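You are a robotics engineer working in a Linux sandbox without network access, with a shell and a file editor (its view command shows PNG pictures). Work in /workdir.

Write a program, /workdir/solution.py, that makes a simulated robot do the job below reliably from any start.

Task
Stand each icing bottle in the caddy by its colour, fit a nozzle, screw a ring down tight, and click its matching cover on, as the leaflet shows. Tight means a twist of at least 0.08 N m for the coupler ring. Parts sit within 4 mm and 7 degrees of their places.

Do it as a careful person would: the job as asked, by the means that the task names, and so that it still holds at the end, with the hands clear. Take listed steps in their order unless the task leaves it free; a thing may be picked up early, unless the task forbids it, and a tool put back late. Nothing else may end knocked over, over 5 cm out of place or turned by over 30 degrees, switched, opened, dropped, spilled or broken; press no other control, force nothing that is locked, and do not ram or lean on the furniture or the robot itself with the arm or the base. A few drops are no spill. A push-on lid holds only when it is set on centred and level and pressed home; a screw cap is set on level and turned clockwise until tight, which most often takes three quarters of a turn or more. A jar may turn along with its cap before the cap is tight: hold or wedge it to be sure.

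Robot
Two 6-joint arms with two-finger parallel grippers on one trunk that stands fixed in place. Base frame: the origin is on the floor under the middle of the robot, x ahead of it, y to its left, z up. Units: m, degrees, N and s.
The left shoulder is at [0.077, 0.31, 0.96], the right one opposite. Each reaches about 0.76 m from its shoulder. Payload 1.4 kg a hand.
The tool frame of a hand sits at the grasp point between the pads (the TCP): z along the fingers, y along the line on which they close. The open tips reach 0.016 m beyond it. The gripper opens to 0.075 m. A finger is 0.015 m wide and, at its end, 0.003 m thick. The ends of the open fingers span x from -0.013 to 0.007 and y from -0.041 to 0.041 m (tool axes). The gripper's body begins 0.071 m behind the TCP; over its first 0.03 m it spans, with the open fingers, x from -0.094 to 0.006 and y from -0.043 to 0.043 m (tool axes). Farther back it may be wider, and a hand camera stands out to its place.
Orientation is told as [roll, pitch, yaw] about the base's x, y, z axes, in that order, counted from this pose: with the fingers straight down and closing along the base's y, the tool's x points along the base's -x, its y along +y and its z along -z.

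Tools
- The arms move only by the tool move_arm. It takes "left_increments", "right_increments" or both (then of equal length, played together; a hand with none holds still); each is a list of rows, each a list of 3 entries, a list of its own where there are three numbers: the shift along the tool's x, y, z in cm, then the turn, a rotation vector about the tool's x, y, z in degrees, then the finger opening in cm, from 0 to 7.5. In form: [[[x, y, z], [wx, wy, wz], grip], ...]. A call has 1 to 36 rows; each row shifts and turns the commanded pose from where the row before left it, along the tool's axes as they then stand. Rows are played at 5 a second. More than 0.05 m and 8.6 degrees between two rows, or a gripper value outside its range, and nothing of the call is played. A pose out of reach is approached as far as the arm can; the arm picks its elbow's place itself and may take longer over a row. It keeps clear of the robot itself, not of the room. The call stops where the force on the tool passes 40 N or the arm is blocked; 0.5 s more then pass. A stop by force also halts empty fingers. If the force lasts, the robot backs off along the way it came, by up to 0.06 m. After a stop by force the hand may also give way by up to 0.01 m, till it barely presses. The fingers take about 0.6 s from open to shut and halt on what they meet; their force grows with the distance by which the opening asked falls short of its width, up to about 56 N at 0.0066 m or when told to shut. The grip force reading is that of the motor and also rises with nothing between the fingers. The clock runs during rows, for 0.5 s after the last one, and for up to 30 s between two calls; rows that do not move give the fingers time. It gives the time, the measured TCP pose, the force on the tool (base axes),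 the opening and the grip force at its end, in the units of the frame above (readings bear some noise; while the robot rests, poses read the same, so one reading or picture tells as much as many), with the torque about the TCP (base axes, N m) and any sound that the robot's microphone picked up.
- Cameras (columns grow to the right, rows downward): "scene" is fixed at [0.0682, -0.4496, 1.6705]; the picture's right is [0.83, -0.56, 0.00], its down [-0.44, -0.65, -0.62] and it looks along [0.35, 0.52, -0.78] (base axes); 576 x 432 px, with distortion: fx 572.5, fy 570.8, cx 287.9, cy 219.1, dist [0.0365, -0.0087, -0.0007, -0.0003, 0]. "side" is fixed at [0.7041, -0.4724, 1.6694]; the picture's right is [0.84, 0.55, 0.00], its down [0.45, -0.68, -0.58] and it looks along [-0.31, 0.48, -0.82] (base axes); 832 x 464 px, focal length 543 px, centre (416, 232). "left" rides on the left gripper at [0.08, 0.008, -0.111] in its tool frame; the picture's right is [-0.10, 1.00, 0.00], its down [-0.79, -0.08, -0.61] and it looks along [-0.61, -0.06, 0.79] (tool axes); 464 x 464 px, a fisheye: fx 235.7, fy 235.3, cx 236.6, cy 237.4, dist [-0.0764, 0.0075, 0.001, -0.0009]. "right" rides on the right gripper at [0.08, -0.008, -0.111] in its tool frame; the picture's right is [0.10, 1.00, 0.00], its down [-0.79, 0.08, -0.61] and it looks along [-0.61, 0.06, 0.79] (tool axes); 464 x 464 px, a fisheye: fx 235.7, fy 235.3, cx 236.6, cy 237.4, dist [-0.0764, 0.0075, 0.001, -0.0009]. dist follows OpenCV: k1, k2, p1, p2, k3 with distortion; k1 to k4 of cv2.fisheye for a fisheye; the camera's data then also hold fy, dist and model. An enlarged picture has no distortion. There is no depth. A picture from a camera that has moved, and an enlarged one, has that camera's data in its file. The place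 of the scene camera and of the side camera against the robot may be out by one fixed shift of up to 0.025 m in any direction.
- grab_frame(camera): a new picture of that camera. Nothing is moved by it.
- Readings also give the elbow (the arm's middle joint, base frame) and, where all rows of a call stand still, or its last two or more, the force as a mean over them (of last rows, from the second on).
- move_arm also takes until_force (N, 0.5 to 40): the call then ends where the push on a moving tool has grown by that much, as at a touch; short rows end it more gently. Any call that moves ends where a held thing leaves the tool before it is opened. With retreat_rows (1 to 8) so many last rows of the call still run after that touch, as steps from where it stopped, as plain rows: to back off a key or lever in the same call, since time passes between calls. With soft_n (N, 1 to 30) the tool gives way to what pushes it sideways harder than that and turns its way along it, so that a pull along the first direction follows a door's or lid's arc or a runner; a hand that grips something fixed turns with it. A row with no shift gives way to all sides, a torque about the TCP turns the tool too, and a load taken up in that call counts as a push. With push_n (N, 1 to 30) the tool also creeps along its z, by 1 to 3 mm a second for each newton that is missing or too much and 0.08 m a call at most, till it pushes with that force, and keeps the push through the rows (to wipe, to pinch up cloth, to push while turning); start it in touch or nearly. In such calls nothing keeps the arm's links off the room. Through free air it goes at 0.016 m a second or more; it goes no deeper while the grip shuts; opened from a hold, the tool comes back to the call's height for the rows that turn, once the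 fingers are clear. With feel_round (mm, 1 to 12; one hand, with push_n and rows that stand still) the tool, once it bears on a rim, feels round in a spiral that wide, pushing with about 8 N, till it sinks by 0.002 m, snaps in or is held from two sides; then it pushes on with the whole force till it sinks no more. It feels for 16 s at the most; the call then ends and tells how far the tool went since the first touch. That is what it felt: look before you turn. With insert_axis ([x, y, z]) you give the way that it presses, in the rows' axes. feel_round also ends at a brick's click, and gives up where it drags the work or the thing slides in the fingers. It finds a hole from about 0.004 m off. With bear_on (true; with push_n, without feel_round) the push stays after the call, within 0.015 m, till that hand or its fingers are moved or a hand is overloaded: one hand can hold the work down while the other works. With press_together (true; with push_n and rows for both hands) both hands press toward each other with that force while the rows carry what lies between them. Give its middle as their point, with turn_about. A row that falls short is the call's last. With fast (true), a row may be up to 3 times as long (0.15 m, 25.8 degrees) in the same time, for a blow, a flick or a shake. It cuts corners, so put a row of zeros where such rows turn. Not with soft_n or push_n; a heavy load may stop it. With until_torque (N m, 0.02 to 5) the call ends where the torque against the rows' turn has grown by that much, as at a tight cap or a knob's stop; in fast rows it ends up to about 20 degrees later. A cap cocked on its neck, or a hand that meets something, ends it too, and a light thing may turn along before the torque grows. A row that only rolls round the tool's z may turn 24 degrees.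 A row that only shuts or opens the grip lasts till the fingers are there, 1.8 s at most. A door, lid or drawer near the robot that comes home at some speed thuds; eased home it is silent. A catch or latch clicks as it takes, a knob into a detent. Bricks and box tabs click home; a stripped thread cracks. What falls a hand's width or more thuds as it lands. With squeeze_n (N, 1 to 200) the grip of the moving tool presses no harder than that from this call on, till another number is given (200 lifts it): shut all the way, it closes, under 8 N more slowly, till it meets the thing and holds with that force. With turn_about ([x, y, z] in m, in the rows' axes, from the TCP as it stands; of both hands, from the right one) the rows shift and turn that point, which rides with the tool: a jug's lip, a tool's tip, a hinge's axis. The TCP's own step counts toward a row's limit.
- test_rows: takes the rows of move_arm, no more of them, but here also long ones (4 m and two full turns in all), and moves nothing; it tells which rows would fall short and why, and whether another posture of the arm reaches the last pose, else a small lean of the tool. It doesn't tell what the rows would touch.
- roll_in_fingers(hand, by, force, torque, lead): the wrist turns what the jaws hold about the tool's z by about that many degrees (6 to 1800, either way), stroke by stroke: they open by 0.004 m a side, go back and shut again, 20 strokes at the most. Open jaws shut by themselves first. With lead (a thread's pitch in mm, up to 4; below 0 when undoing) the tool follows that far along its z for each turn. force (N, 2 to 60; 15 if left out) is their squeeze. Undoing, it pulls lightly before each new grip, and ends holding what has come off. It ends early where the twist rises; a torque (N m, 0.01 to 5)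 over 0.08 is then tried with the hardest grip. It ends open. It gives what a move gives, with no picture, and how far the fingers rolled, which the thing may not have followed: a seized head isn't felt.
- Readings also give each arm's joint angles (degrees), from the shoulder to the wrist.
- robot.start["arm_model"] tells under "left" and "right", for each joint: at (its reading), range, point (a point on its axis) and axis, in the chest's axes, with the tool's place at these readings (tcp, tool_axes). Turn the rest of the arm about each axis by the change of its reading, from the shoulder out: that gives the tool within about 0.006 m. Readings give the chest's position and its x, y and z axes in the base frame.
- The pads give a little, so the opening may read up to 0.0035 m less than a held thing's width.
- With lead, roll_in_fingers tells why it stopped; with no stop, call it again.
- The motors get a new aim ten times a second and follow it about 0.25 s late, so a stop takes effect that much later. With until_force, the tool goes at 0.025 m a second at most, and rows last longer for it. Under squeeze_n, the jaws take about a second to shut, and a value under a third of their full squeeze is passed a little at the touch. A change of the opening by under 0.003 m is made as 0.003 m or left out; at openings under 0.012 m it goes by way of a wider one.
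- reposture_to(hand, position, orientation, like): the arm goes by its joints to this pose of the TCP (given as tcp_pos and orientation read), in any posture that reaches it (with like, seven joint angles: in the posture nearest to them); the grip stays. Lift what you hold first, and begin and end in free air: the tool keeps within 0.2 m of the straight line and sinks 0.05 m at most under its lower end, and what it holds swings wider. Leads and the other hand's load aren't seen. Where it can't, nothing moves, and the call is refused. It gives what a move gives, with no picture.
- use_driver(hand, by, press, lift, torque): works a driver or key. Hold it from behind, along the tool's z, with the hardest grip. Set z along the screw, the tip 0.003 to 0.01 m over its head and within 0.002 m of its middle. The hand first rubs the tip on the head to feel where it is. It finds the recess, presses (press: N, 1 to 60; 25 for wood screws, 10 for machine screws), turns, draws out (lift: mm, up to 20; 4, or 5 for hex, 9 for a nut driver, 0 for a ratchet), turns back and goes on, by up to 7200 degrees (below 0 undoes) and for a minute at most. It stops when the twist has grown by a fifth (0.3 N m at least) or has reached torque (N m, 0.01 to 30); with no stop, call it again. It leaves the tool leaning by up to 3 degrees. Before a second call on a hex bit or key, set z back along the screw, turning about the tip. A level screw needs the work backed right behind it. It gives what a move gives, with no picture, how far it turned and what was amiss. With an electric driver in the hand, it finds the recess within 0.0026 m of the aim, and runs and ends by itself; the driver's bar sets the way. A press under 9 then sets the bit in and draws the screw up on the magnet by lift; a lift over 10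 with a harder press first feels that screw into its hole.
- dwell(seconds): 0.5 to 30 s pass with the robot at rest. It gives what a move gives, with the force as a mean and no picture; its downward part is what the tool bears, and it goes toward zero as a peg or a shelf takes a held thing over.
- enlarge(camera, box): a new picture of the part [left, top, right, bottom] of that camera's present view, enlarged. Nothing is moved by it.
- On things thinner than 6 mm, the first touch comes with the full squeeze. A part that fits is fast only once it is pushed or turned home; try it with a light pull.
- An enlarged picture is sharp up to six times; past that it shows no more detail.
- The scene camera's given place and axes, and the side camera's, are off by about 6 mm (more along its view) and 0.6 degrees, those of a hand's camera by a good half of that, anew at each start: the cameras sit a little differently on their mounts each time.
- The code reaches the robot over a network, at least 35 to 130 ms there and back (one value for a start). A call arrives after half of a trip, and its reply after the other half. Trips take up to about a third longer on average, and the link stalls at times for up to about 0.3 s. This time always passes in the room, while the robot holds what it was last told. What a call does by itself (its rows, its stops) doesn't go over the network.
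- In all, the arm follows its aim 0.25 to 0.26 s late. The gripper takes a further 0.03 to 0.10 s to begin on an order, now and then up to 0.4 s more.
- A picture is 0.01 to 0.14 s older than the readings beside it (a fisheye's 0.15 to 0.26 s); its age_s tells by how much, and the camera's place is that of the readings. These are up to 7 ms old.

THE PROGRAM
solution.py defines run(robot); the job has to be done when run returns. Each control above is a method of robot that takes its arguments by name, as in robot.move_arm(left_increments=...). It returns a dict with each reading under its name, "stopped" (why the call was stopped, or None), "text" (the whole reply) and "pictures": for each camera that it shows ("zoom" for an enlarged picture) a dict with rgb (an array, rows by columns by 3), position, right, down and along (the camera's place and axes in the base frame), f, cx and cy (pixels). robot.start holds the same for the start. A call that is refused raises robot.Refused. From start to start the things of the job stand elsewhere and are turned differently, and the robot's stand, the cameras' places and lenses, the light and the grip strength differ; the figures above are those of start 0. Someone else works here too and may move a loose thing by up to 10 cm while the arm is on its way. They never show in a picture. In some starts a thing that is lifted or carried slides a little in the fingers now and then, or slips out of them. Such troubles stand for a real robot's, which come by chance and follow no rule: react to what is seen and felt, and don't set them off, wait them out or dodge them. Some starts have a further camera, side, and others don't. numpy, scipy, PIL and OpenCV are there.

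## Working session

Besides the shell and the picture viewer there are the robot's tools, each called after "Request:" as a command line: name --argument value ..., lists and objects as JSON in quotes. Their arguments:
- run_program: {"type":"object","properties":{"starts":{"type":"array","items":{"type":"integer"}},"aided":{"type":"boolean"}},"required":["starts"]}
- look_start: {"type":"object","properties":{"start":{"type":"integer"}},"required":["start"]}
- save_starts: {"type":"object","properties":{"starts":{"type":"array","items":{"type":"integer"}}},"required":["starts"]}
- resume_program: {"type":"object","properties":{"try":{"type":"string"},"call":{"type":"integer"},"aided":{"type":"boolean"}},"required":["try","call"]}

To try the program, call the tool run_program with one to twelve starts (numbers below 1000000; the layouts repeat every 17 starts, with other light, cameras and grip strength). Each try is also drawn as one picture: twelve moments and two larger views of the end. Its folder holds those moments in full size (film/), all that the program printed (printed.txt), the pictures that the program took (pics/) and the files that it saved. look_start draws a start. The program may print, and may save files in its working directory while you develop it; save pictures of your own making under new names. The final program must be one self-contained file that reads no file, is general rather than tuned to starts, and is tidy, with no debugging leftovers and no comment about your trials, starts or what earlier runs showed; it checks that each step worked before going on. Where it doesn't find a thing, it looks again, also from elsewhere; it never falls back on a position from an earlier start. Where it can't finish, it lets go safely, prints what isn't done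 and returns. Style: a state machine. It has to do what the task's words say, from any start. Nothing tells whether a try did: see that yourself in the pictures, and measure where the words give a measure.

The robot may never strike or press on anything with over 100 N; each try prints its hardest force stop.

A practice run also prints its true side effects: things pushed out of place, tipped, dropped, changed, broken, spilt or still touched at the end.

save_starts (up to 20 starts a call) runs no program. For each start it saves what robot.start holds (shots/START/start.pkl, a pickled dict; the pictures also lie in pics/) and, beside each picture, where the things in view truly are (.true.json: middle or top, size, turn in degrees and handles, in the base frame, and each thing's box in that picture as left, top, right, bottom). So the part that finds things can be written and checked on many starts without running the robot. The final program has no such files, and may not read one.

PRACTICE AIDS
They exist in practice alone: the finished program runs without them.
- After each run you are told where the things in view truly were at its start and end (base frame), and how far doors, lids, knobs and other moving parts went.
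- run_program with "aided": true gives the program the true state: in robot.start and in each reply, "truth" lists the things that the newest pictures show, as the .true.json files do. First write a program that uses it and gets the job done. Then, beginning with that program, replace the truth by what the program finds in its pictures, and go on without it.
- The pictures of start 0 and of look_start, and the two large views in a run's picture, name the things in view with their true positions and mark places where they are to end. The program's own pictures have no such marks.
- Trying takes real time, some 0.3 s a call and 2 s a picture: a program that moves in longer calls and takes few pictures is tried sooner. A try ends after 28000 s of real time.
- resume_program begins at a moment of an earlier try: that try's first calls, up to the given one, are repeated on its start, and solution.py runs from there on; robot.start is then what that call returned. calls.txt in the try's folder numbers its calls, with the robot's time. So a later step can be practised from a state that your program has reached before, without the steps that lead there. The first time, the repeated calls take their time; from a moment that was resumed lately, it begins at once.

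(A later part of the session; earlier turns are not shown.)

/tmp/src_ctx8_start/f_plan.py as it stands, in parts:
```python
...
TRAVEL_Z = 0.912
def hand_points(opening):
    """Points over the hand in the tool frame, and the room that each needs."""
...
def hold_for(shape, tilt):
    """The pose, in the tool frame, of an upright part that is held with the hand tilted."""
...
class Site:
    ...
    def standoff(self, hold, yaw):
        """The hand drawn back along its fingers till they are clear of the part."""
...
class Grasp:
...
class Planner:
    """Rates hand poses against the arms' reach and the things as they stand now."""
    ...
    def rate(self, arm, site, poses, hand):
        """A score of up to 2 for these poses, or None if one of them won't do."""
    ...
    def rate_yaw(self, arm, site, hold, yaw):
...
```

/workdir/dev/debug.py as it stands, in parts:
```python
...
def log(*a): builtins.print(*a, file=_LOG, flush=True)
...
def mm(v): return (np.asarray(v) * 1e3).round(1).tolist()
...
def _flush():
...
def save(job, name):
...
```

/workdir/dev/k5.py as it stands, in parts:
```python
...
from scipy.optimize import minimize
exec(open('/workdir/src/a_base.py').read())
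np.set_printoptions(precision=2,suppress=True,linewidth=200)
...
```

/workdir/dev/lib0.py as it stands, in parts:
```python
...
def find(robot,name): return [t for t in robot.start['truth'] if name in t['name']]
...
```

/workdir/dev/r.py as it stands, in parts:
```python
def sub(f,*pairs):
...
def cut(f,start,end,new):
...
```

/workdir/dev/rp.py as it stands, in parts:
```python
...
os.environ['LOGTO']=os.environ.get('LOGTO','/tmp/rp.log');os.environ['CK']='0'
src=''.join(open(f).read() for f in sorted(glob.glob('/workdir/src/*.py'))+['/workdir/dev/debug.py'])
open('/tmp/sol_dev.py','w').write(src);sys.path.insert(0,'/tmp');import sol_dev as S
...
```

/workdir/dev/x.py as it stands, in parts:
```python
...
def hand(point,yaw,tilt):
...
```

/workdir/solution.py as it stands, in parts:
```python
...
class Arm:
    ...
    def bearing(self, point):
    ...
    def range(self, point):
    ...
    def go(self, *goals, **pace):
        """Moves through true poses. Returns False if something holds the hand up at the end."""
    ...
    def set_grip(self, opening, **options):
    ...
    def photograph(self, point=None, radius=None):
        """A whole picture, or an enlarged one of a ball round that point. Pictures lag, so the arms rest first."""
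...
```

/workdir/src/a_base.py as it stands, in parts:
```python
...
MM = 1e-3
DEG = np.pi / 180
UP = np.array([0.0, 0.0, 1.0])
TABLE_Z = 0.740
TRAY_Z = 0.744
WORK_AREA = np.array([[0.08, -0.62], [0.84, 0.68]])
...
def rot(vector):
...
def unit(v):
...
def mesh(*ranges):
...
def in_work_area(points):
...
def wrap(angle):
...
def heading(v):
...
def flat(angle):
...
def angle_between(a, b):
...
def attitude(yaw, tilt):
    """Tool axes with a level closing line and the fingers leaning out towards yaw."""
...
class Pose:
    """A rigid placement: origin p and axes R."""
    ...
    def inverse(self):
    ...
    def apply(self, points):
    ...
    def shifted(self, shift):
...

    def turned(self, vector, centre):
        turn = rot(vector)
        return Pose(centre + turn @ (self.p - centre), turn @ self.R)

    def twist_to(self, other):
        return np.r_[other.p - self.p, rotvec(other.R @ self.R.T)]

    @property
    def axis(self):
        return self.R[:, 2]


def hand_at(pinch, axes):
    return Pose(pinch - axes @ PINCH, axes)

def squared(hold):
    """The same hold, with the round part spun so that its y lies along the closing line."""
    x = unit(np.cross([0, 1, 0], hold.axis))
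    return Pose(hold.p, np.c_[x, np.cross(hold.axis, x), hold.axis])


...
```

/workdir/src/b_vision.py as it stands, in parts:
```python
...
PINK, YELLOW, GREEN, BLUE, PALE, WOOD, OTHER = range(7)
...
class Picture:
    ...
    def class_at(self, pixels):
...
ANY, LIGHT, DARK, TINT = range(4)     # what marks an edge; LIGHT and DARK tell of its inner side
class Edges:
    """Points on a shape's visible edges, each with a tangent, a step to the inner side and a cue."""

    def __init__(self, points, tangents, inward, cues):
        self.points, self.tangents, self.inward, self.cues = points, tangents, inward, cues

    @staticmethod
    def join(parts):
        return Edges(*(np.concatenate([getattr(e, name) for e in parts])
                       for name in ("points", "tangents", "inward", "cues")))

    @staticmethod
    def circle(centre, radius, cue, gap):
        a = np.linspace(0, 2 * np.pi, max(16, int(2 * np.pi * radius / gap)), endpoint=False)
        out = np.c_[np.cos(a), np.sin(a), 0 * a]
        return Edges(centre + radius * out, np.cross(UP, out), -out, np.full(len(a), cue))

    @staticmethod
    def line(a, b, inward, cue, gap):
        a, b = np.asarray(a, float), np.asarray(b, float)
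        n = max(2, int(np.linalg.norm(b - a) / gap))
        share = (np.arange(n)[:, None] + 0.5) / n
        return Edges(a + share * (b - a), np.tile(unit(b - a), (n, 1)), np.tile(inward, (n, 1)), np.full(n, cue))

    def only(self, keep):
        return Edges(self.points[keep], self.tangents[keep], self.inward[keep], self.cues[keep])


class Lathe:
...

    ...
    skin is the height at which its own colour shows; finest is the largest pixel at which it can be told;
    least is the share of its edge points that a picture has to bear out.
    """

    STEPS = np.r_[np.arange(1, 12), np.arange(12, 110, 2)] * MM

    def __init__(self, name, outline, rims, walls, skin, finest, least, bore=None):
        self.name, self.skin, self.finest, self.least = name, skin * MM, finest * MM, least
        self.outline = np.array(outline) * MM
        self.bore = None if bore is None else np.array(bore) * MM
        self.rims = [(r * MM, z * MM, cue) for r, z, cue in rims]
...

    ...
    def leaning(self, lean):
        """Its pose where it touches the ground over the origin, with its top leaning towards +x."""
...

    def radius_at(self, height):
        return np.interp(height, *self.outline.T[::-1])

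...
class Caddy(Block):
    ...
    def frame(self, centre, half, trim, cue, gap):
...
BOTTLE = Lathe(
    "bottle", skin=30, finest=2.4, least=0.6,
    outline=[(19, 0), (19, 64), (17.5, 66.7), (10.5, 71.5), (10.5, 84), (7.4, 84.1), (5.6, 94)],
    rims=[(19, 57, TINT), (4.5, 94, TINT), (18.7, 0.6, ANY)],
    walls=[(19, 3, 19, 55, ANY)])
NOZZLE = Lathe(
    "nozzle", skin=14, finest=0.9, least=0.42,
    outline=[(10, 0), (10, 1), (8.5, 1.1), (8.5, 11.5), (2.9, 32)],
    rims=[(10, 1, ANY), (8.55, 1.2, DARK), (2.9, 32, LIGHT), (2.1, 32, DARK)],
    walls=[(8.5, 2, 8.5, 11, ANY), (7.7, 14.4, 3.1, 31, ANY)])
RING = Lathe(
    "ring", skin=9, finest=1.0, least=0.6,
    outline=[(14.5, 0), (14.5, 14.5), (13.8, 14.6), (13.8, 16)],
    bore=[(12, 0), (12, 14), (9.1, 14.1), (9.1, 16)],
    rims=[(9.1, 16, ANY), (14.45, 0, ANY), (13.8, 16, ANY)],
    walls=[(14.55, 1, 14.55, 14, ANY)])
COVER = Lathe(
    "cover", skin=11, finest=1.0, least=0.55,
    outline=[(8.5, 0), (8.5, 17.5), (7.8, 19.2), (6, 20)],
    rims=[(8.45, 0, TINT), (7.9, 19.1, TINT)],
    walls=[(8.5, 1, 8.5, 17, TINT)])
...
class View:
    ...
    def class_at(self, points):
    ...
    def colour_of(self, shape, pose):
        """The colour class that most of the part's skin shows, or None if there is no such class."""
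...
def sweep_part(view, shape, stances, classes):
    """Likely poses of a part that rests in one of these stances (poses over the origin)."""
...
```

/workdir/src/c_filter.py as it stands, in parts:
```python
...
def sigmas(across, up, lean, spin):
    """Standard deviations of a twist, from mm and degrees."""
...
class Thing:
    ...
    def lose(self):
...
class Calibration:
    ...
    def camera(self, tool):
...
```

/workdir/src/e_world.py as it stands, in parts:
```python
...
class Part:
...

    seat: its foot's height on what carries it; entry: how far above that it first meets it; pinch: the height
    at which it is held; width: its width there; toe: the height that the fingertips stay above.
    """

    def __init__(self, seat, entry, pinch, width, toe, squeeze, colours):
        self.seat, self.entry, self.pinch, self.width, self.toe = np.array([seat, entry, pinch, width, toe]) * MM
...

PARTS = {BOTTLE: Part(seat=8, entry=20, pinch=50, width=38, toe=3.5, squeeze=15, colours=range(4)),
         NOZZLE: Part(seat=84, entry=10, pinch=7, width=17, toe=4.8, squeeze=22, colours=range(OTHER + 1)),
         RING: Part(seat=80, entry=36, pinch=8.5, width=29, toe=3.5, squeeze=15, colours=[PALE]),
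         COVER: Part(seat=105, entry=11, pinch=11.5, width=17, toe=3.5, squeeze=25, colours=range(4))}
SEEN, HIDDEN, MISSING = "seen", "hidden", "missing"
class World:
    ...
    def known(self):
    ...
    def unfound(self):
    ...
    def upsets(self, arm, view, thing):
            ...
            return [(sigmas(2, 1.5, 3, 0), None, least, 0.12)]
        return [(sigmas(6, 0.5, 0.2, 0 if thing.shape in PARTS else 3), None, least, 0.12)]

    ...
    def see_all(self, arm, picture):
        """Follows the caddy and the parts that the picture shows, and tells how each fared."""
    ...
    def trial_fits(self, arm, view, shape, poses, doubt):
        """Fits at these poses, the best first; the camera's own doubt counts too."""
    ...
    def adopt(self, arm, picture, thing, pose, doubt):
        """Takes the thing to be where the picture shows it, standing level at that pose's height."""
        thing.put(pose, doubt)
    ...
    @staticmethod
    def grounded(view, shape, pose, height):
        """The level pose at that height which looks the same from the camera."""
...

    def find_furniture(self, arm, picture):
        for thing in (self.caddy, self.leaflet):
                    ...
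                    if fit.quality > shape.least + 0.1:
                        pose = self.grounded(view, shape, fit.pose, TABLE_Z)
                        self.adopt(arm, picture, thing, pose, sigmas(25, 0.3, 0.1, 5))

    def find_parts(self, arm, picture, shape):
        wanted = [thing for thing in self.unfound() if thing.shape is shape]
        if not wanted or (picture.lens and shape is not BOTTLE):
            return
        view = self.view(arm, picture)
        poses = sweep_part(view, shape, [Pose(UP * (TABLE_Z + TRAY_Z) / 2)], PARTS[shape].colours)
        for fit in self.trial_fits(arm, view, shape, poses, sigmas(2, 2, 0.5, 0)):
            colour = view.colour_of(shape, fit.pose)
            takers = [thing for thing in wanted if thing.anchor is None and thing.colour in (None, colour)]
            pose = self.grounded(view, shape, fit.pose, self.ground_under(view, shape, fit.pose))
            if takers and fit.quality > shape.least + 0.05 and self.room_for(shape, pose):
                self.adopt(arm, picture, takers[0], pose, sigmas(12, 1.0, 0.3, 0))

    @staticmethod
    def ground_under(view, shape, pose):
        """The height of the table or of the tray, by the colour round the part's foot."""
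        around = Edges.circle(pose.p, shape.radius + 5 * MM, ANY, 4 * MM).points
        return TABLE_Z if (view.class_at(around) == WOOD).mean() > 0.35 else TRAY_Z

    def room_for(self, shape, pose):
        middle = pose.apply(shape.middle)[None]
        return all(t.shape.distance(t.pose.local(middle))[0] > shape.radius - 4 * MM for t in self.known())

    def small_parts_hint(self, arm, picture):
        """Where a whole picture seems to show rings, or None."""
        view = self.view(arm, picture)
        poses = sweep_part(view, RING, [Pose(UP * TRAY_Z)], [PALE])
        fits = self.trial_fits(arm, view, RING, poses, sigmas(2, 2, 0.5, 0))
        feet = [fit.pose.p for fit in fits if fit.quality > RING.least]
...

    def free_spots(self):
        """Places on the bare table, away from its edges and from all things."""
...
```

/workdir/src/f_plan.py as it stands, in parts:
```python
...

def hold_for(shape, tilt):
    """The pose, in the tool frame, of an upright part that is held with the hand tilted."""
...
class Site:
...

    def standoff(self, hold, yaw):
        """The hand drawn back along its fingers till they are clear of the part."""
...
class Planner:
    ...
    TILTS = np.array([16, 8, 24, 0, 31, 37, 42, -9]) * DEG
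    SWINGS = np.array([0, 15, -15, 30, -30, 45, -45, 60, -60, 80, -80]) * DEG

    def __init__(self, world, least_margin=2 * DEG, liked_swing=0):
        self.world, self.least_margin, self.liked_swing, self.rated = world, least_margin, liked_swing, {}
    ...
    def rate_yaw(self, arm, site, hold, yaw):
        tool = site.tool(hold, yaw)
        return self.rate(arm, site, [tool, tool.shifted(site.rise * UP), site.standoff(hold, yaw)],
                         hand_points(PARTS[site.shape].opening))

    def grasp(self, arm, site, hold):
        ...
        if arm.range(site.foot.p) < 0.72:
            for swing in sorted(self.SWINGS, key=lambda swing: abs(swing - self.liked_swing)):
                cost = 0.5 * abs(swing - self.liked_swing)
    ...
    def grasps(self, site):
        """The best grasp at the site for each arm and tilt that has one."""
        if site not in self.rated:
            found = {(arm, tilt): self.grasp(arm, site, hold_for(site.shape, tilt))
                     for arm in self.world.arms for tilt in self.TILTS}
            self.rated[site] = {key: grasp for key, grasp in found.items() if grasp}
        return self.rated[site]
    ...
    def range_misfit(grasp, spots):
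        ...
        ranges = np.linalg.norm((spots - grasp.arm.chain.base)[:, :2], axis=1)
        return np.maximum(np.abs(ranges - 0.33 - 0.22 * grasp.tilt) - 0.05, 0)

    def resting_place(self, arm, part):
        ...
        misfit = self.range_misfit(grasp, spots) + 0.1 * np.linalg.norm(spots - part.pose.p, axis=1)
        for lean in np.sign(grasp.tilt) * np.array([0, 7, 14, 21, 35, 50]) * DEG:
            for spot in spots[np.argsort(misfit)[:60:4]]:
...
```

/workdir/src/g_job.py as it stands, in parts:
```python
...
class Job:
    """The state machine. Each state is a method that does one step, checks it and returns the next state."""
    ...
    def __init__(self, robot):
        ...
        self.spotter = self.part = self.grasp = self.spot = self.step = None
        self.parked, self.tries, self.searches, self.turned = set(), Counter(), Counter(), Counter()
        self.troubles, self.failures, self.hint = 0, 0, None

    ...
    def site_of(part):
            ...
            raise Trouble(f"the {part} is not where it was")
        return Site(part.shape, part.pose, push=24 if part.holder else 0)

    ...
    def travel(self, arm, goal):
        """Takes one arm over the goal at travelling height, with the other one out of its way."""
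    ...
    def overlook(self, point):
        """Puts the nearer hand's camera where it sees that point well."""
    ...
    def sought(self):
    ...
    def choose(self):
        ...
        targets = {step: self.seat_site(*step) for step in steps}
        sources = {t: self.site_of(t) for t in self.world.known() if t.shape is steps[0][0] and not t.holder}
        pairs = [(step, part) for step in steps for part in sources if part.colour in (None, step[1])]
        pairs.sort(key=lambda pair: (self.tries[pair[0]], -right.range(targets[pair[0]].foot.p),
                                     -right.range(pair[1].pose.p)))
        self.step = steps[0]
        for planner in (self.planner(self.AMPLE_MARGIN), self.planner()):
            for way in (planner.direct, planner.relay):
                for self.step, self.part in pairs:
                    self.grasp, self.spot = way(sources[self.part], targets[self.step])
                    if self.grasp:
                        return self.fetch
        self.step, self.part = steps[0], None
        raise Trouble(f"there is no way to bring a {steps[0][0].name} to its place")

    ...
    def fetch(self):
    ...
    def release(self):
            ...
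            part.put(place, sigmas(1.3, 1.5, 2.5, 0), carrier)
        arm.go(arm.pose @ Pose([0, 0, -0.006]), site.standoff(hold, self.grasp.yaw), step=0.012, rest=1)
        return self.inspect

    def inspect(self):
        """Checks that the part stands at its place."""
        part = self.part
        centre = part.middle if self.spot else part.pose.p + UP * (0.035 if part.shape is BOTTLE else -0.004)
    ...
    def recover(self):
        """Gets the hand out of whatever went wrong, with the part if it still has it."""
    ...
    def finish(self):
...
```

```bash
cd /workdir
cat > /tmp/e1.py <<'E'
import sys; sys.path.insert(0,'/workdir/dev')
from r import *
sub('b_vision.py',
'''    least is the share of its edge points that a picture has to bear out.
    """
''','''    least is the share of its edge points that a picture has to bear out; rests are the leans, in degrees,
    at which it can come to rest.
    """
''',
'''skin, finest, least, bore=None):
        self.name, self.skin, self.finest, self.least = name, skin * MM, finest * MM, least
''','''skin, finest, least, rests, bore=None):
        self.name, self.skin, self.finest, self.least = name, skin * MM, finest * MM, least
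        self.rests = np.array(rests) * DEG
''',
'''    def radius_at(self, height):''','''    def stances(self, lean, height):
        """Its poses, turned every way that looks different, as it rests at that lean on a ground of that height."""
        turns = np.arange(0, 360, 10 if np.sin(lean) > 0.1 else 360) * DEG
        return [Pose(UP * height, rot(turn * UP)) @ self.leaning(lean) for turn in turns]

    def radius_at(self, height):''',
'finest=2.4, least=0.6,','finest=2.4, least=0.6, rests=[0, 90],',
'finest=0.9, least=0.42,','finest=0.9, least=0.42, rests=[0, 100],',
'finest=1.0, least=0.6,','finest=1.0, least=0.6, rests=[0, 90, 180],',
'finest=1.0, least=0.55,','finest=1.0, least=0.55, rests=[0, 90],',
)
sub('c_filter.py',
'''    @property
    def own(self):''','''    @property
    def fallen(self):
        return self.pose.axis[2] < np.cos(45 * DEG)

    @property
    def own(self):''')
sub('e_world.py',
'''        return [(sigmas(6, 0.5, 0.2, 0 if thing.shape in PARTS else 3), None, least, 0.12)]''',
'''        return [(sigmas(6, 0.5, 0.2, 3 if thing.fallen or thing.shape not in PARTS else 0), None, least, 0.12)]''',
'''standing level at that pose's height."""''','''resting at that pose's height and lean."""''',
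'''self.grounded(view, shape, fit.pose, TABLE_Z)''','''self.grounded(view, shape, fit.pose, Pose(UP * TABLE_Z))''',
'''poses = sweep_part(view, RING, [Pose(UP * TRAY_Z)], [PALE])''','''poses = sweep_part(view, RING, RING.stances(0, TRAY_Z), [PALE])''',
'''    def free_spots(self):''','''    def bare(self, points):
        """Which points are over table that has been seen to be bare."""
        cells = np.rint((points[:, :2] - WORK_AREA[0]) / self.CELL).astype(int)
        return in_work_area(points) & self.wood[tuple(np.clip(cells, 0, np.array(self.wood.shape) - 1).T)]

    def free_spots(self):''')
cut('e_world.py','''    def grounded(''','''    def find_furniture''','''    def grounded(view, shape, pose, stance):
        """The pose, at that stance's height and lean, which looks the same from the camera."""
        centre, eye = pose.apply(shape.middle), view.camera.p
        centre = eye + (centre - eye) * (stance.apply(shape.middle) - eye)[2] / (centre - eye)[2]
        R = rot((heading(pose.R[:, 1]) - heading(stance.R[:, 1])) * UP) @ stance.R
        return Pose(centre - R @ shape.middle, R)

''')
cut('e_world.py','''    def find_parts(''','''    def room_for''','''    def find_parts(self, arm, picture, shape):
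        """Looks for the unfound parts of that shape; one that has been lost may also have fallen over."""
        wanted = [thing for thing in self.unfound() if thing.shape is shape]
        if not wanted or (picture.lens and shape is not BOTTLE):
            return
        view, finds = self.view(arm, picture), []
        colours = PARTS[shape].colours or [thing.colour for thing in wanted]
        for lean in shape.rests if any(thing.last_place is not None for thing in wanted) else [0]:
            poses = sweep_part(view, shape, shape.stances(lean, (TABLE_Z + TRAY_Z) / 2), colours)
            fits = self.trial_fits(arm, view, shape, poses, sigmas(2, 2, 0.5, 5 * np.sin(lean)))
            finds += [(fit, lean) for fit in fits]
        for fit, lean in sorted(finds, key=lambda find: -find[0].quality):
            colour = view.colour_of(shape, fit.pose)
            takers = [thing for thing in wanted if thing.anchor is None and thing.colour in (None, colour)]
            stance = shape.stances(lean, self.ground_under(view, shape, fit.pose))[0]
            pose = self.grounded(view, shape, fit.pose, stance)
            if takers and fit.quality > shape.least + 0.05 and self.room_for(shape, pose):
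                self.adopt(arm, picture, takers[0], pose, sigmas(12, 1.5, 2, 10) if lean else sigmas(12, 1.0, 0.3, 0))

    @staticmethod
    def ground_under(view, shape, pose):
        """The height of the table or of the tray, by the colour round the part."""
        middle = pose.apply(shape.middle)
        radius = np.hypot(shape.radius, np.linalg.norm((middle - pose.p)[:2])) + 5 * MM
        around = Edges.circle(np.r_[middle[:2], (TABLE_Z + TRAY_Z) / 2], radius, ANY, 4 * MM).points
        return TABLE_Z if (view.class_at(around) == WOOD).mean() > 0.35 else TRAY_Z

''')
sub('e_world.py',
'''toe: the height that the fingertips stay above.
''','''toe: the height that the fingertips stay above; colours: the
    classes that its skin shows, unless each has a colour of its own.
''',
'squeeze, colours):','squeeze, colours=None):',
'squeeze=15, colours=range(4))','squeeze=15)','squeeze=25, colours=range(4))','squeeze=25)')

cut('f_plan.py','def hold_for(','    def standoff','''def hold_for(shape, tilt, lean=0):
    """The pose, in the tool frame, of a part that is taken with the hand tilted; its top leans away from the hand."""

    def lowest(angle):
        return PARTS[shape].toe + (4 * np.cos(angle) + 6.5 * abs(np.sin(angle))) * MM

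    stance = shape.leaning(lean)
    pinch = stance.apply(UP * max(PARTS[shape].pinch, lowest(tilt + lean)))
    pinch[2] = max(pinch[2], lowest(tilt))
    return hand_at(pinch, attitude(0, tilt)).inverse() @ stance


class Site:
    """Where a part's foot is taken from or set down.

    rise: how far it goes straight up from there; push: the force that it takes there; lean: how far its top
    leans away from the hand when it is let go; swings: the hand's headings there, from the arm's bearing;
    wary: whether the hand may only come low over bare table.
    """

    SWINGS = np.array([0, 15, -15, 30, -30, 45, -45, 60, -60, 80, -80]) * DEG

    def __init__(self, shape, foot, rise=0.022, push=0, lean=0, swings=SWINGS, wary=False):
        self.shape, self.foot, self.rise, self.push = shape, foot, rise, push
        self.lean, self.swings, self.wary = lean, swings, wary

    def tool(self, hold, yaw):
        ground = Pose(self.foot.p, frame(self.foot.axis, flat(yaw + np.pi / 2)))
        return ground @ self.shape.leaning(self.lean) @ squared(hold).inverse()

''')
sub('a_base.py','''def squared(hold):
    """The same hold, with the round part spun so that its y lies along the closing line."""
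    x = unit(np.cross([0, 1, 0], hold.axis))
    return Pose(hold.p, np.c_[x, np.cross(hold.axis, x), hold.axis])
''','''def frame(axis, across):
    """Axes with z along axis and y as near to across as may be."""
    x = unit(np.cross(across, axis))
    return np.c_[x, np.cross(axis, x), axis]


def squared(hold):
    """The same hold, with the round part spun so that its y lies along the closing line."""
    return Pose(hold.p, frame(hold.axis, [0, 1, 0]))
''')
sub('f_plan.py','''    SWINGS = np.array([0, 15, -15, 30, -30, 45, -45, 60, -60, 80, -80]) * DEG

    def __init__(self, world,''','''    FALLEN_TILTS = np.array([50, 44, 40, 35, 30, 22, 10, 0, -12, -24]) * DEG     # with the wrist over the part's top

    def __init__(self, world,''',
'''        tool = site.tool(hold, yaw)
        return self.rate(arm, site, [tool, tool.shifted(site.rise * UP), site.standoff(hold, yaw)],
                         hand_points(PARTS[site.shape].opening))
''','''        tool, (points, room) = site.tool(hold, yaw), hand_points(PARTS[site.shape].opening)
        body = tool.apply(points)
        if site.wary and not self.world.bare(body[(room > 0.01) & (body[:, 2] - room < TABLE_Z + 0.05)]).all():
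            return None
        return self.rate(arm, site, [tool, tool.shifted(site.rise * UP), site.standoff(hold, yaw)], (points, room))
''',
'sorted(self.SWINGS, key','sorted(site.swings, key',
'''        """The best grasp at the site for each arm and tilt that has one."""
        if site not in self.rated:
            found = {(arm, tilt): self.grasp(arm, site, hold_for(site.shape, tilt))
                     for arm in self.world.arms for tilt in self.TILTS}
''','''        """The best grasp of an upright part at the site for each arm and tilt that has one."""
        if site not in self.rated:
            found = {(arm, tilt): self.grasp(arm, site, hold_for(site.shape, tilt))
                     for arm in self.world.arms for tilt in self.TILTS}
''',
'''    @staticmethod
    def range_misfit''','''    def fallen_grasps(self, site):
        """The grasps of a fallen part, the best first. One that lies on its side is taken across its axis."""
        axis, grasps = site.foot.axis, []
        for arm in self.world.arms:
            for side in (1, -1):
                yaws = [heading(side * axis)] if axis[2] > -0.9 else arm.bearing(site.foot.p) + site.swings[-4:]
                for yaw, tilt in mesh(yaws, self.FALLEN_TILTS):
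                    hold = hold_for(site.shape, -side * tilt, side * angle_between(UP, axis))
                    score = self.rate_yaw(arm, site, hold, yaw)
                    if score is not None:
                        grasps.append(Grasp(arm, hold, yaw, score - 0.5 * abs(tilt)))
        return sorted(grasps, key=lambda grasp: -grasp.score)

    def righting(self, source):
        """A grasp of a fallen part, and a free spot at which to let it go: upright, or else ready to be turned."""
        shape, grasps, spots = source.shape, self.fallen_grasps(source), self.world.free_spots()
        steady = 0.75 * np.arctan(2 * shape.radius / shape.height)
        for rest, askew in mesh(shape.rests, np.arange(0, steady, 6 * DEG)):
            for grasp in grasps:
                side, arm = np.sign(grasp.tilt), grasp.arm
                lean = side * (rest + askew)
                if abs(grasp.tilt - lean) > 52 * DEG:
                    continue
                holds = [grasp.hold] + [hold_for(shape, side * -38 * DEG + 3 * DEG, lean)] * int(rest > 0)
                swings = np.copysign([80, 60], wrap(grasp.yaw - arm.bearing(source.foot.p))) * DEG
                misfit = np.abs(np.linalg.norm((spots - arm.chain.base)[:, :2], axis=1) - 0.37)
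                for spot in spots[np.argsort(misfit + 0.1 * np.linalg.norm(spots - source.foot.p, axis=1))[:100:5]]:
                    for swing in np.r_[swings, -swings]:
                        site = Site(shape, Pose(spot), lean=lean, swings=[swing], wary=True)
                        if all(self.grasp(arm, site, hold) for hold in holds):
                            return grasp, site
        return None, None

    @staticmethod
    def range_misfit''',
'ranges - 0.33 - 0.22 * grasp.tilt)','ranges - 0.33 - 0.22 * np.clip(grasp.tilt, -0.16, 0.75))',
'[0, 7, 14, 21, 35, 50]','[0, 7, 14, 21, 35, 50, 90, 140]')
sub('g_job.py',
'push=24 if part.holder else 0)','push=24 if part.holder else 0, wary=part.fallen)',
'''        sources = {t: self.site_of(t) for t in self.world.known() if t.shape is steps[0][0] and not t.holder}
''','''        loose = [t for t in self.world.known() if t.shape is steps[0][0] and not t.holder]
        sources = {t: self.site_of(t) for t in loose if not t.fallen}
''',
'''        self.step, self.part = steps[0], None
''','''        self.step = steps[0]
        for self.part in loose:
            if self.part.fallen and self.rightings[self.part] < self.MOST_TRIES:
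                self.rightings[self.part] += 1
                self.grasp, self.spot = Planner(self.world, self.AMPLE_MARGIN).righting(self.site_of(self.part))
                if self.grasp:
                    return self.fetch
        self.part = None
''',
'''        self.parked, self.tries, self.searches, self.turned = set(), Counter(), Counter(), Counter()
''','''        self.tries, self.searches, self.rightings, self.turned = Counter(), Counter(), Counter(), Counter()
        self.parked = set()
''',
'''step=0.012, rest=1)
        return self.inspect
''','''step=0.012, rest=1)
        if abs(site.lean) > 60 * DEG:
            part.lose()
            return self.choose
        return self.inspect
''')
E
python3 /tmp/e1.py && python3 dev/build.py && python3 dev/lint.py; cp keep/final_v1.py solution.py
cat > dev/x4.py <<'E'


# dev only: drops parts to get fallen ones, then takes search pictures
def dropper(job):
    w = job.world; rng = np.random.default_rng(int(abs(w.caddy.pose.p[0]) * 1e5) % 1000)
    def of(shape): return [p for p in w.parts if p.shape is shape]
    places = []
    for part in of(COVER)[:3] + of(RING)[:3] + of(NOZZLE)[:3] + of(BOTTLE)[:2]:
        try:
            if not part.known: continue
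            job.part, job.spot, job.step = part, None, (part.shape, 0)
            gs = Planner(w).grasps(job.site_of(part))
            if not gs: continue
            job.grasp = max(gs.values(), key=lambda g: g.score - abs(g.tilt - .25))
            job.fetch(); arm = job.arm
            spots = w.free_spots(); rg = np.linalg.norm((spots - arm.chain.base)[:, :2], axis=1)
            ok = (rg > .3) & (rg < .5) & (spots[:, 0] > .28)
            for q in places: ok &= np.linalg.norm((spots - q)[:, :2], axis=1) > .06
            p = spots[ok][rng.integers(ok.sum())] if ok.any() and len(places) % 3 != 2 else part.pose.p
            yaw = arm.bearing(p) + rng.uniform(-.5, .5)
            job.travel(arm, hand_at(np.r_[p[:2], TRAVEL_Z], attitude(yaw, job.grasp.tilt)))
            h = rng.uniform(.04, .15) + PARTS[part.shape].pinch
            arm.go(hand_at(np.r_[p[:2], TABLE_Z + h], attitude(yaw, job.grasp.tilt + rng.uniform(.1, .45))), step=.02)
            log('DROP', part, mm(p), mm(h))
            arm.set_grip(PARTS[part.shape].opening); part.lose(); places.append(p)
        except Trouble as t:
            log('T', t); job.recover()
    job.part = job.step = None
    save(job, 'dropped')
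    for p in places:
        p = np.r_[max(p[0], .27), p[1], TRAY_Z]
        try:
            arm = job.overlook(p); w.see_all(arm, arm.photograph()); w.see_all(arm, arm.photograph(p, .125))
        except Trouble as t: log('T', t)
    _flush(); pickle.dump(_REC, open('rec.pkl', 'wb')); job.finish()
_choose = Job.choose
def choose(self):
    if self.sought(): return _choose(self)
    dropper(self)
Job.choose = choose
E
python3 dev/build.py dev/debug.py dev/x4.py
```

```text
2166 lines
unused def __matmul__ 88
unused local edges {'eye'} 425
unused local edges {'eye'} 452
unused local edges {'eye'} 480
unused def __str__ 800
2306 lines
```

Request:
run_program --starts '[104,105,107,109]' --aided true

```text
start 104: the program ran to its end; ended at 577 s after 358 calls; force stops 0; side effects: none; picture: runs/030_start104/film.png
truly, at the start (base frame, m): bottle caddy middle [0.542, 0.113, 0.754], turned -85.0 degrees; pink icing bottle middle [0.356, 0.444, 0.787], turned 150.0 degrees; piping nozzle middle [0.462, -0.129, 0.76], turned -72.0 degrees; yellow icing bottle middle [0.449, 0.282, 0.787], turned -168.0 degrees; piping nozzle middle [0.511, -0.114, 0.76], turned -72.0 degrees; green icing bottle middle [0.405, 0.204, 0.787], turned 80.0 degrees; piping nozzle middle [0.559, -0.098, 0.76], turned -72.0 degrees; blue icing bottle middle [0.453, 0.412, 0.787], turned 97.0 degrees; piping nozzle middle [0.608, -0.082, 0.76], turned -72.0 degrees; coupler ring middle [0.477, -0.177, 0.752], turned -72.0 degrees; pink nozzle cover middle [0.59, -0.193, 0.754], turned -72.0 degrees; coupler ring middle [0.526, -0.161, 0.752], turned -72.0 degrees; yellow nozzle cover middle [0.493, -0.224, 0.754], turned -72.0 degrees; coupler ring middle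 [0.575, -0.146, 0.752], turned -72.0 degrees; green nozzle cover middle [0.638, -0.178, 0.754], turned -72.0 degrees; coupler ring middle [0.623, -0.13, 0.752], turned -72.0 degrees
truly, at the end (base frame, m): bottle caddy middle [0.542, 0.113, 0.754], turned -85.0 degrees; pink icing bottle middle [0.371, 0.553, 0.787], turned 171.0 degrees; piping nozzle middle [0.448, -0.24, 0.75], turned -4.0 degrees; yellow icing bottle middle [0.405, 0.481, 0.787], turned -142.0 degrees; piping nozzle middle [0.494, -0.007, 0.747], turned -20.0 degrees; green icing bottle middle [0.405, 0.204, 0.787], turned 80.0 degrees; piping nozzle middle [0.589, -0.074, 0.751], turned -54.0 degrees; blue icing bottle middle [0.453, 0.412, 0.787], turned 97.0 degrees; piping nozzle middle [0.608, -0.082, 0.76], turned -72.0 degrees; coupler ring middle [0.477, -0.177, 0.752], turned -72.0 degrees; pink nozzle cover middle [0.499, 0.039, 0.75], turned -108.0 degrees; coupler ring middle [0.48, 0.027, 0.748], turned -11.0 degrees; yellow nozzle cover middle [0.477, 0.238, 0.749], turned -19.0 degrees; coupler ring middle [0.404, -0.168, 0.748], turned -75.0 degrees; green nozzle cover middle [0.667, -0.126, 0.75], turned -20.0 degrees; coupler ring middle [0.625, -0.128, 0.752], turned -59.0 degrees
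Not done: bottle of the pink stack, bottle of the yellow stack, bottle of the green stack, bottle of the blue stack, nozzle of the pink stack, nozzle of the yellow stack, nozzle of the green stack, nozzle of the blue stack, ring of the pink stack, ring of the yellow stack, ring of the green stack, ring of the blue stack, cover of the pink stack, cover of the yellow stack, cover of the green stack, cover of the blue stack

start 105: the program ran to its end; ended at 576 s after 328 calls; force stops 0; side effects: none; picture: runs/030_start105/film.png
truly, at the start (base frame, m): bottle caddy middle [0.482, 0.063, 0.754], turned -75.0 degrees; pink icing bottle middle [0.329, 0.368, 0.787], turned -178.0 degrees; piping nozzle middle [0.372, -0.166, 0.76], turned -97.0 degrees; yellow icing bottle middle [0.378, 0.251, 0.787], turned -86.0 degrees; piping nozzle middle [0.423, -0.172, 0.76], turned -97.0 degrees; green icing bottle middle [0.392, 0.382, 0.787], turned 115.0 degrees; piping nozzle middle [0.473, -0.179, 0.76], turned -97.0 degrees; blue icing bottle middle [0.47, 0.249, 0.787], turned 79.0 degrees; piping nozzle middle [0.524, -0.185, 0.76], turned -97.0 degrees; coupler ring middle [0.366, -0.215, 0.752], turned -97.0 degrees; pink nozzle cover middle [0.461, -0.278, 0.754], turned -97.0 degrees; coupler ring middle [0.416, -0.222, 0.752], turned -97.0 degrees; yellow nozzle cover middle [0.359, -0.265, 0.754], turned -97.0 degrees; coupler ring middle [0.467, -0.228, 0.752], turned -97.0 degrees; green nozzle cover middle [0.511, -0.284, 0.754], turned -97.0 degrees; coupler ring middle [0.518, -0.235, 0.752], turned -97.0 degrees
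truly, at the end (base frame, m): bottle caddy middle [0.482, 0.063, 0.754], turned -75.0 degrees; pink icing bottle middle [0.376, 0.423, 0.759], turned 140.0 degrees; piping nozzle middle [0.412, -0.148, 0.751], turned -53.0 degrees; yellow icing bottle middle [0.301, 0.054, 0.787], turned -145.0 degrees; piping nozzle middle [0.456, -0.069, 0.747], turned -70.0 degrees; green icing bottle middle [0.392, 0.382, 0.787], turned 115.0 degrees; piping nozzle middle [0.473, -0.179, 0.76], turned -97.0 degrees; blue icing bottle middle [0.47, 0.249, 0.787], turned 79.0 degrees; piping nozzle middle [0.345, 0.272, 0.747], turned -10.0 degrees; coupler ring middle [0.38, 0.01, 0.754], turned 119.0 degrees; pink nozzle cover middle [0.38, 0.035, 0.75], turned -53.0 degrees; coupler ring middle [0.416, -0.222, 0.752], turned -97.0 degrees; yellow nozzle cover middle [0.442, -0.112, 0.749], turned -79.0 degrees; coupler ring middle [0.265, 0.003, 0.755], turned 14.0 degrees; green nozzle cover middle [0.479, -0.266, 0.754], turned -98.0 degrees; coupler ring middle [0.619, -0.196, 0.748], turned -128.0 degrees
Not done: bottle of the pink stack, bottle of the yellow stack, bottle of the green stack, bottle of the blue stack, nozzle of the pink stack, nozzle of the yellow stack, nozzle of the green stack, nozzle of the blue stack, ring of the pink stack, ring of the yellow stack, ring of the green stack, ring of the blue stack, cover of the pink stack, cover of the yellow stack, cover of the green stack, cover of the blue stack

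start 107: the program ran to its end; ended at 575 s after 341 calls; force stops 0; side effects: none; picture: runs/030_start107/film.png
truly, at the start (base frame, m): bottle caddy middle [0.527, 0.159, 0.754], turned -94.0 degrees; pink icing bottle middle [0.484, 0.457, 0.787], turned -160.0 degrees; piping nozzle middle [0.397, -0.031, 0.76], turned -97.0 degrees; yellow icing bottle middle [0.525, 0.378, 0.787], turned -109.0 degrees; piping nozzle middle [0.448, -0.037, 0.76], turned -97.0 degrees; green icing bottle middle [0.38, 0.138, 0.787], turned 165.0 degrees; piping nozzle middle [0.498, -0.043, 0.76], turned -97.0 degrees; blue icing bottle middle [0.694, 0.395, 0.787], turned -10.0 degrees; piping nozzle middle [0.549, -0.049, 0.76], turned -97.0 degrees; coupler ring middle [0.391, -0.081, 0.752], turned -97.0 degrees; pink nozzle cover middle [0.487, -0.142, 0.754], turned -97.0 degrees; coupler ring middle [0.442, -0.087, 0.752], turned -97.0 degrees; yellow nozzle cover middle [0.385, -0.13, 0.754], turned -97.0 degrees; coupler ring middle [0.493, -0.092, 0.752], turned -97.0 degrees; green nozzle cover middle [0.537, -0.148, 0.754], turned -97.0 degrees; coupler ring middle [0.543, -0.098, 0.752], turned -97.0 degrees
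truly, at the end (base frame, m): bottle caddy middle [0.527, 0.159, 0.754], turned -94.0 degrees; pink icing bottle middle [0.549, 0.483, 0.759], turned 104.0 degrees; piping nozzle middle [0.521, -0.116, 0.751], turned 48.0 degrees; yellow icing bottle middle [0.405, 0.472, 0.787], turned -68.0 degrees; piping nozzle middle [0.482, 0.56, 0.756], turned -9.0 degrees; green icing bottle middle [0.38, 0.138, 0.787], turned 165.0 degrees; piping nozzle middle [0.529, -0.049, 0.752], turned -91.0 degrees; blue icing bottle middle [0.694, 0.395, 0.787], turned -10.0 degrees; piping nozzle middle [0.554, -0.049, 0.76], turned -99.0 degrees; coupler ring middle [0.418, 0.26, 0.748], turned -162.0 degrees; pink nozzle cover middle [0.472, -0.116, 0.754], turned -92.0 degrees; coupler ring middle [0.442, -0.087, 0.752], turned -97.0 degrees; yellow nozzle cover middle [0.485, 0.359, 0.75], turned -125.0 degrees; coupler ring middle [0.413, 0.108, 0.748], turned -16.0 degrees; green nozzle cover middle [0.459, 0.169, 0.749], turned 146.0 degrees; coupler ring middle [0.56, -0.085, 0.759], turned -58.0 degrees
Not done: bottle of the pink stack, bottle of the yellow stack, bottle of the green stack, bottle of the blue stack, nozzle of the pink stack, nozzle of the yellow stack, nozzle of the green stack, nozzle of the blue stack, ring of the pink stack, ring of the yellow stack, ring of the green stack, ring of the blue stack, cover of the pink stack, cover of the yellow stack, cover of the green stack, cover of the blue stack

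start 109: the program ran to its end; ended at 557 s after 319 calls; force stops 0; side effects: none; picture: runs/030_start109/film.png
truly, at the start (base frame, m): bottle caddy middle [0.479, 0.049, 0.754], turned -83.0 degrees; pink icing bottle middle [0.454, 0.355, 0.787], turned 25.0 degrees; piping nozzle middle [0.342, -0.169, 0.76], turned -91.0 degrees; yellow icing bottle middle [0.506, 0.255, 0.787], turned 152.0 degrees; piping nozzle middle [0.393, -0.17, 0.76], turned -91.0 degrees; green icing bottle middle [0.317, 0.238, 0.787], turned 48.0 degrees; piping nozzle middle [0.444, -0.171, 0.76], turned -91.0 degrees; blue icing bottle middle [0.6, 0.379, 0.787], turned -115.0 degrees; piping nozzle middle [0.495, -0.172, 0.76], turned -91.0 degrees; coupler ring middle [0.342, -0.219, 0.752], turned -91.0 degrees; pink nozzle cover middle [0.443, -0.271, 0.754], turned -91.0 degrees; coupler ring middle [0.393, -0.22, 0.752], turned -91.0 degrees; yellow nozzle cover middle [0.341, -0.269, 0.754], turned -91.0 degrees; coupler ring middle [0.443, -0.221, 0.752], turned -91.0 degrees; green nozzle cover middle [0.494, -0.272, 0.754], turned -91.0 degrees; coupler ring middle [0.494, -0.222, 0.752], turned -91.0 degrees
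truly, at the end (base frame, m): bottle caddy middle [0.479, 0.049, 0.754], turned -83.0 degrees; pink icing bottle middle [0.602, 0.446, 0.759], turned 91.0 degrees; piping nozzle middle [0.383, 0.122, 0.747], turned -130.0 degrees; yellow icing bottle middle [0.522, 0.191, 0.759], turned -148.0 degrees; piping nozzle middle [0.348, -0.016, 0.747], turned -55.0 degrees; green icing bottle middle [0.317, 0.238, 0.787], turned 48.0 degrees; piping nozzle middle [0.489, -0.166, 0.751], turned 4.0 degrees; blue icing bottle middle [0.6, 0.379, 0.787], turned -115.0 degrees; piping nozzle middle [0.522, -0.178, 0.754], turned -99.0 degrees; coupler ring middle [0.318, 0.025, 0.755], turned -28.0 degrees; pink nozzle cover middle [0.417, 0.148, 0.749], turned -11.0 degrees; coupler ring middle [0.458, -0.272, 0.752], turned -91.0 degrees; yellow nozzle cover middle [0.341, -0.269, 0.754], turned -91.0 degrees; coupler ring middle [0.46, -0.215, 0.759], turned -75.0 degrees; green nozzle cover middle [0.393, -0.004, 0.75], turned -30.0 degrees; coupler ring middle [0.494, -0.222, 0.752], turned -91.0 degrees
Not done: bottle of the pink stack, bottle of the yellow stack, bottle of the green stack, bottle of the blue stack, nozzle of the pink stack, nozzle of the yellow stack, nozzle of the green stack, nozzle of the blue stack, ring of the pink stack, ring of the yellow stack, ring of the green stack, ring of the blue stack, cover of the pink stack, cover of the yellow stack, cover of the green stack, cover of the blue stack
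```

```bash
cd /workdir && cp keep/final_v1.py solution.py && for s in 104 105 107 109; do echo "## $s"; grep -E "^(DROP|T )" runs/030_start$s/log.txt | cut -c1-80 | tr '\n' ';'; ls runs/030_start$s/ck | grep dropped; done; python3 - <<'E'
import glob,os,cv2,numpy as np
tiles=[]
for s in (104,105,107,109):
    fs=sorted(glob.glob(f'/workdir/runs/030_start{s}/pics/*_zoom.png'),key=lambda f:int(os.path.basename(f).split('_')[0]))[-11:]
    for f in fs[:9:2]+fs[-1:]:
        im=cv2.imread(f);t=(255*(cv2.resize(im[::-1,::-1],(300,300),interpolation=cv2.INTER_AREA)/255.)**.7).astype(np.uint8)
        cv2.putText(t,f'{s} '+os.path.basename(f).split('_')[0],(3,14),0,.5,(0,255,255));tiles.append(t)
cv2.imwrite('/workdir/view/m.png',np.vstack([np.hstack(tiles[i:i+6]) for i in range(0,len(tiles),6)]))
E
```

```text
## 104
DROP pink cover [380.0, 0.0, 740.0] 80.4;DROP yellow cover [340.0, 80.0, 740.0] 135.1;DROP green cover [634.9, -185.6, 764.4] 101.8;DROP ring [320.0, -20.0, 740.0] 141.3;DROP ring [360.0, -180.0, 740.0] 96.2;DROP ring [617.7, -136.6, 762.0] 68.3;DROP nozzle [400.0, -60.0, 740.0] 142.4;DROP nozzle [360.0, -240.0, 740.0] 97.8;DROP nozzle [554.8, -103.3, 764.9] 64.6;DROP pink bottle [360.0, 540.0, 740.0] 158.2;DROP yellow bottle [400.0, 480.0, 740.0] 115.9;0311_dropped.ck
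## 105
DROP pink cover [320.0, -20.0, 740.0] 156.8;DROP yellow cover [360.0, -80.0, 740.0] 89.1;T the green cover is not where it was;DROP ring [519.3, -233.3, 763.2] 110.9;DROP ring [420.0, -60.0, 740.0] 69.4;DROP ring [360.0, 40.0, 740.0] 54.2;DROP nozzle [373.6, -164.2, 764.6] 138.7;DROP nozzle [300.0, 120.0, 740.0] 142.4;DROP nozzle [300.0, -100.0, 740.0] 125.2;DROP pink bottle [330.9, 370.5, 759.7] 118.5;DROP yellow bottle [300.0, 60.0, 740.0] 144.6;0283_dropped.ck
## 107
T the pink cover is not where it was;DROP yellow cover [400.0, 340.0, 740.0] 117.2;DROP green cover [420.0, 40.0, 740.0] 103.7;DROP ring [540.4, -100.8, 761.2] 76.5;DROP ring [360.0, 60.0, 740.0] 80.5;DROP ring [380.0, 280.0, 740.0] 62.4;DROP nozzle [395.1, -33.7, 762.8] 143.7;DROP nozzle [460.0, 540.0, 740.0] 84.1;DROP nozzle [498.1, -47.0, 762.2] 56.4;DROP pink bottle [483.7, 455.6, 758.2] 110.1;DROP yellow bottle [400.0, 460.0, 740.0] 161.3;0298_dropped.ck
## 109
DROP pink cover [360.0, 0.0, 740.0] 149.1;T things have moved round the yellow cover;DROP green cover [360.0, -60.0, 740.0] 56.3;DROP ring [440.4, -225.9, 762.5] 97.0;T the ring is not where it was;DROP ring [300.0, -20.0, 740.0] 102.0;DROP nozzle [360.0, 120.0, 740.0] 137.1;DROP nozzle [439.5, -176.2, 763.5] 149.4;DROP nozzle [300.0, -80.0, 740.0] 129.9;DROP pink bottle [520.0, 440.0, 740.0] 139.6;DROP yellow bottle [499.4, 248.4, 759.4] 141.1;0278_dropped.ck
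```

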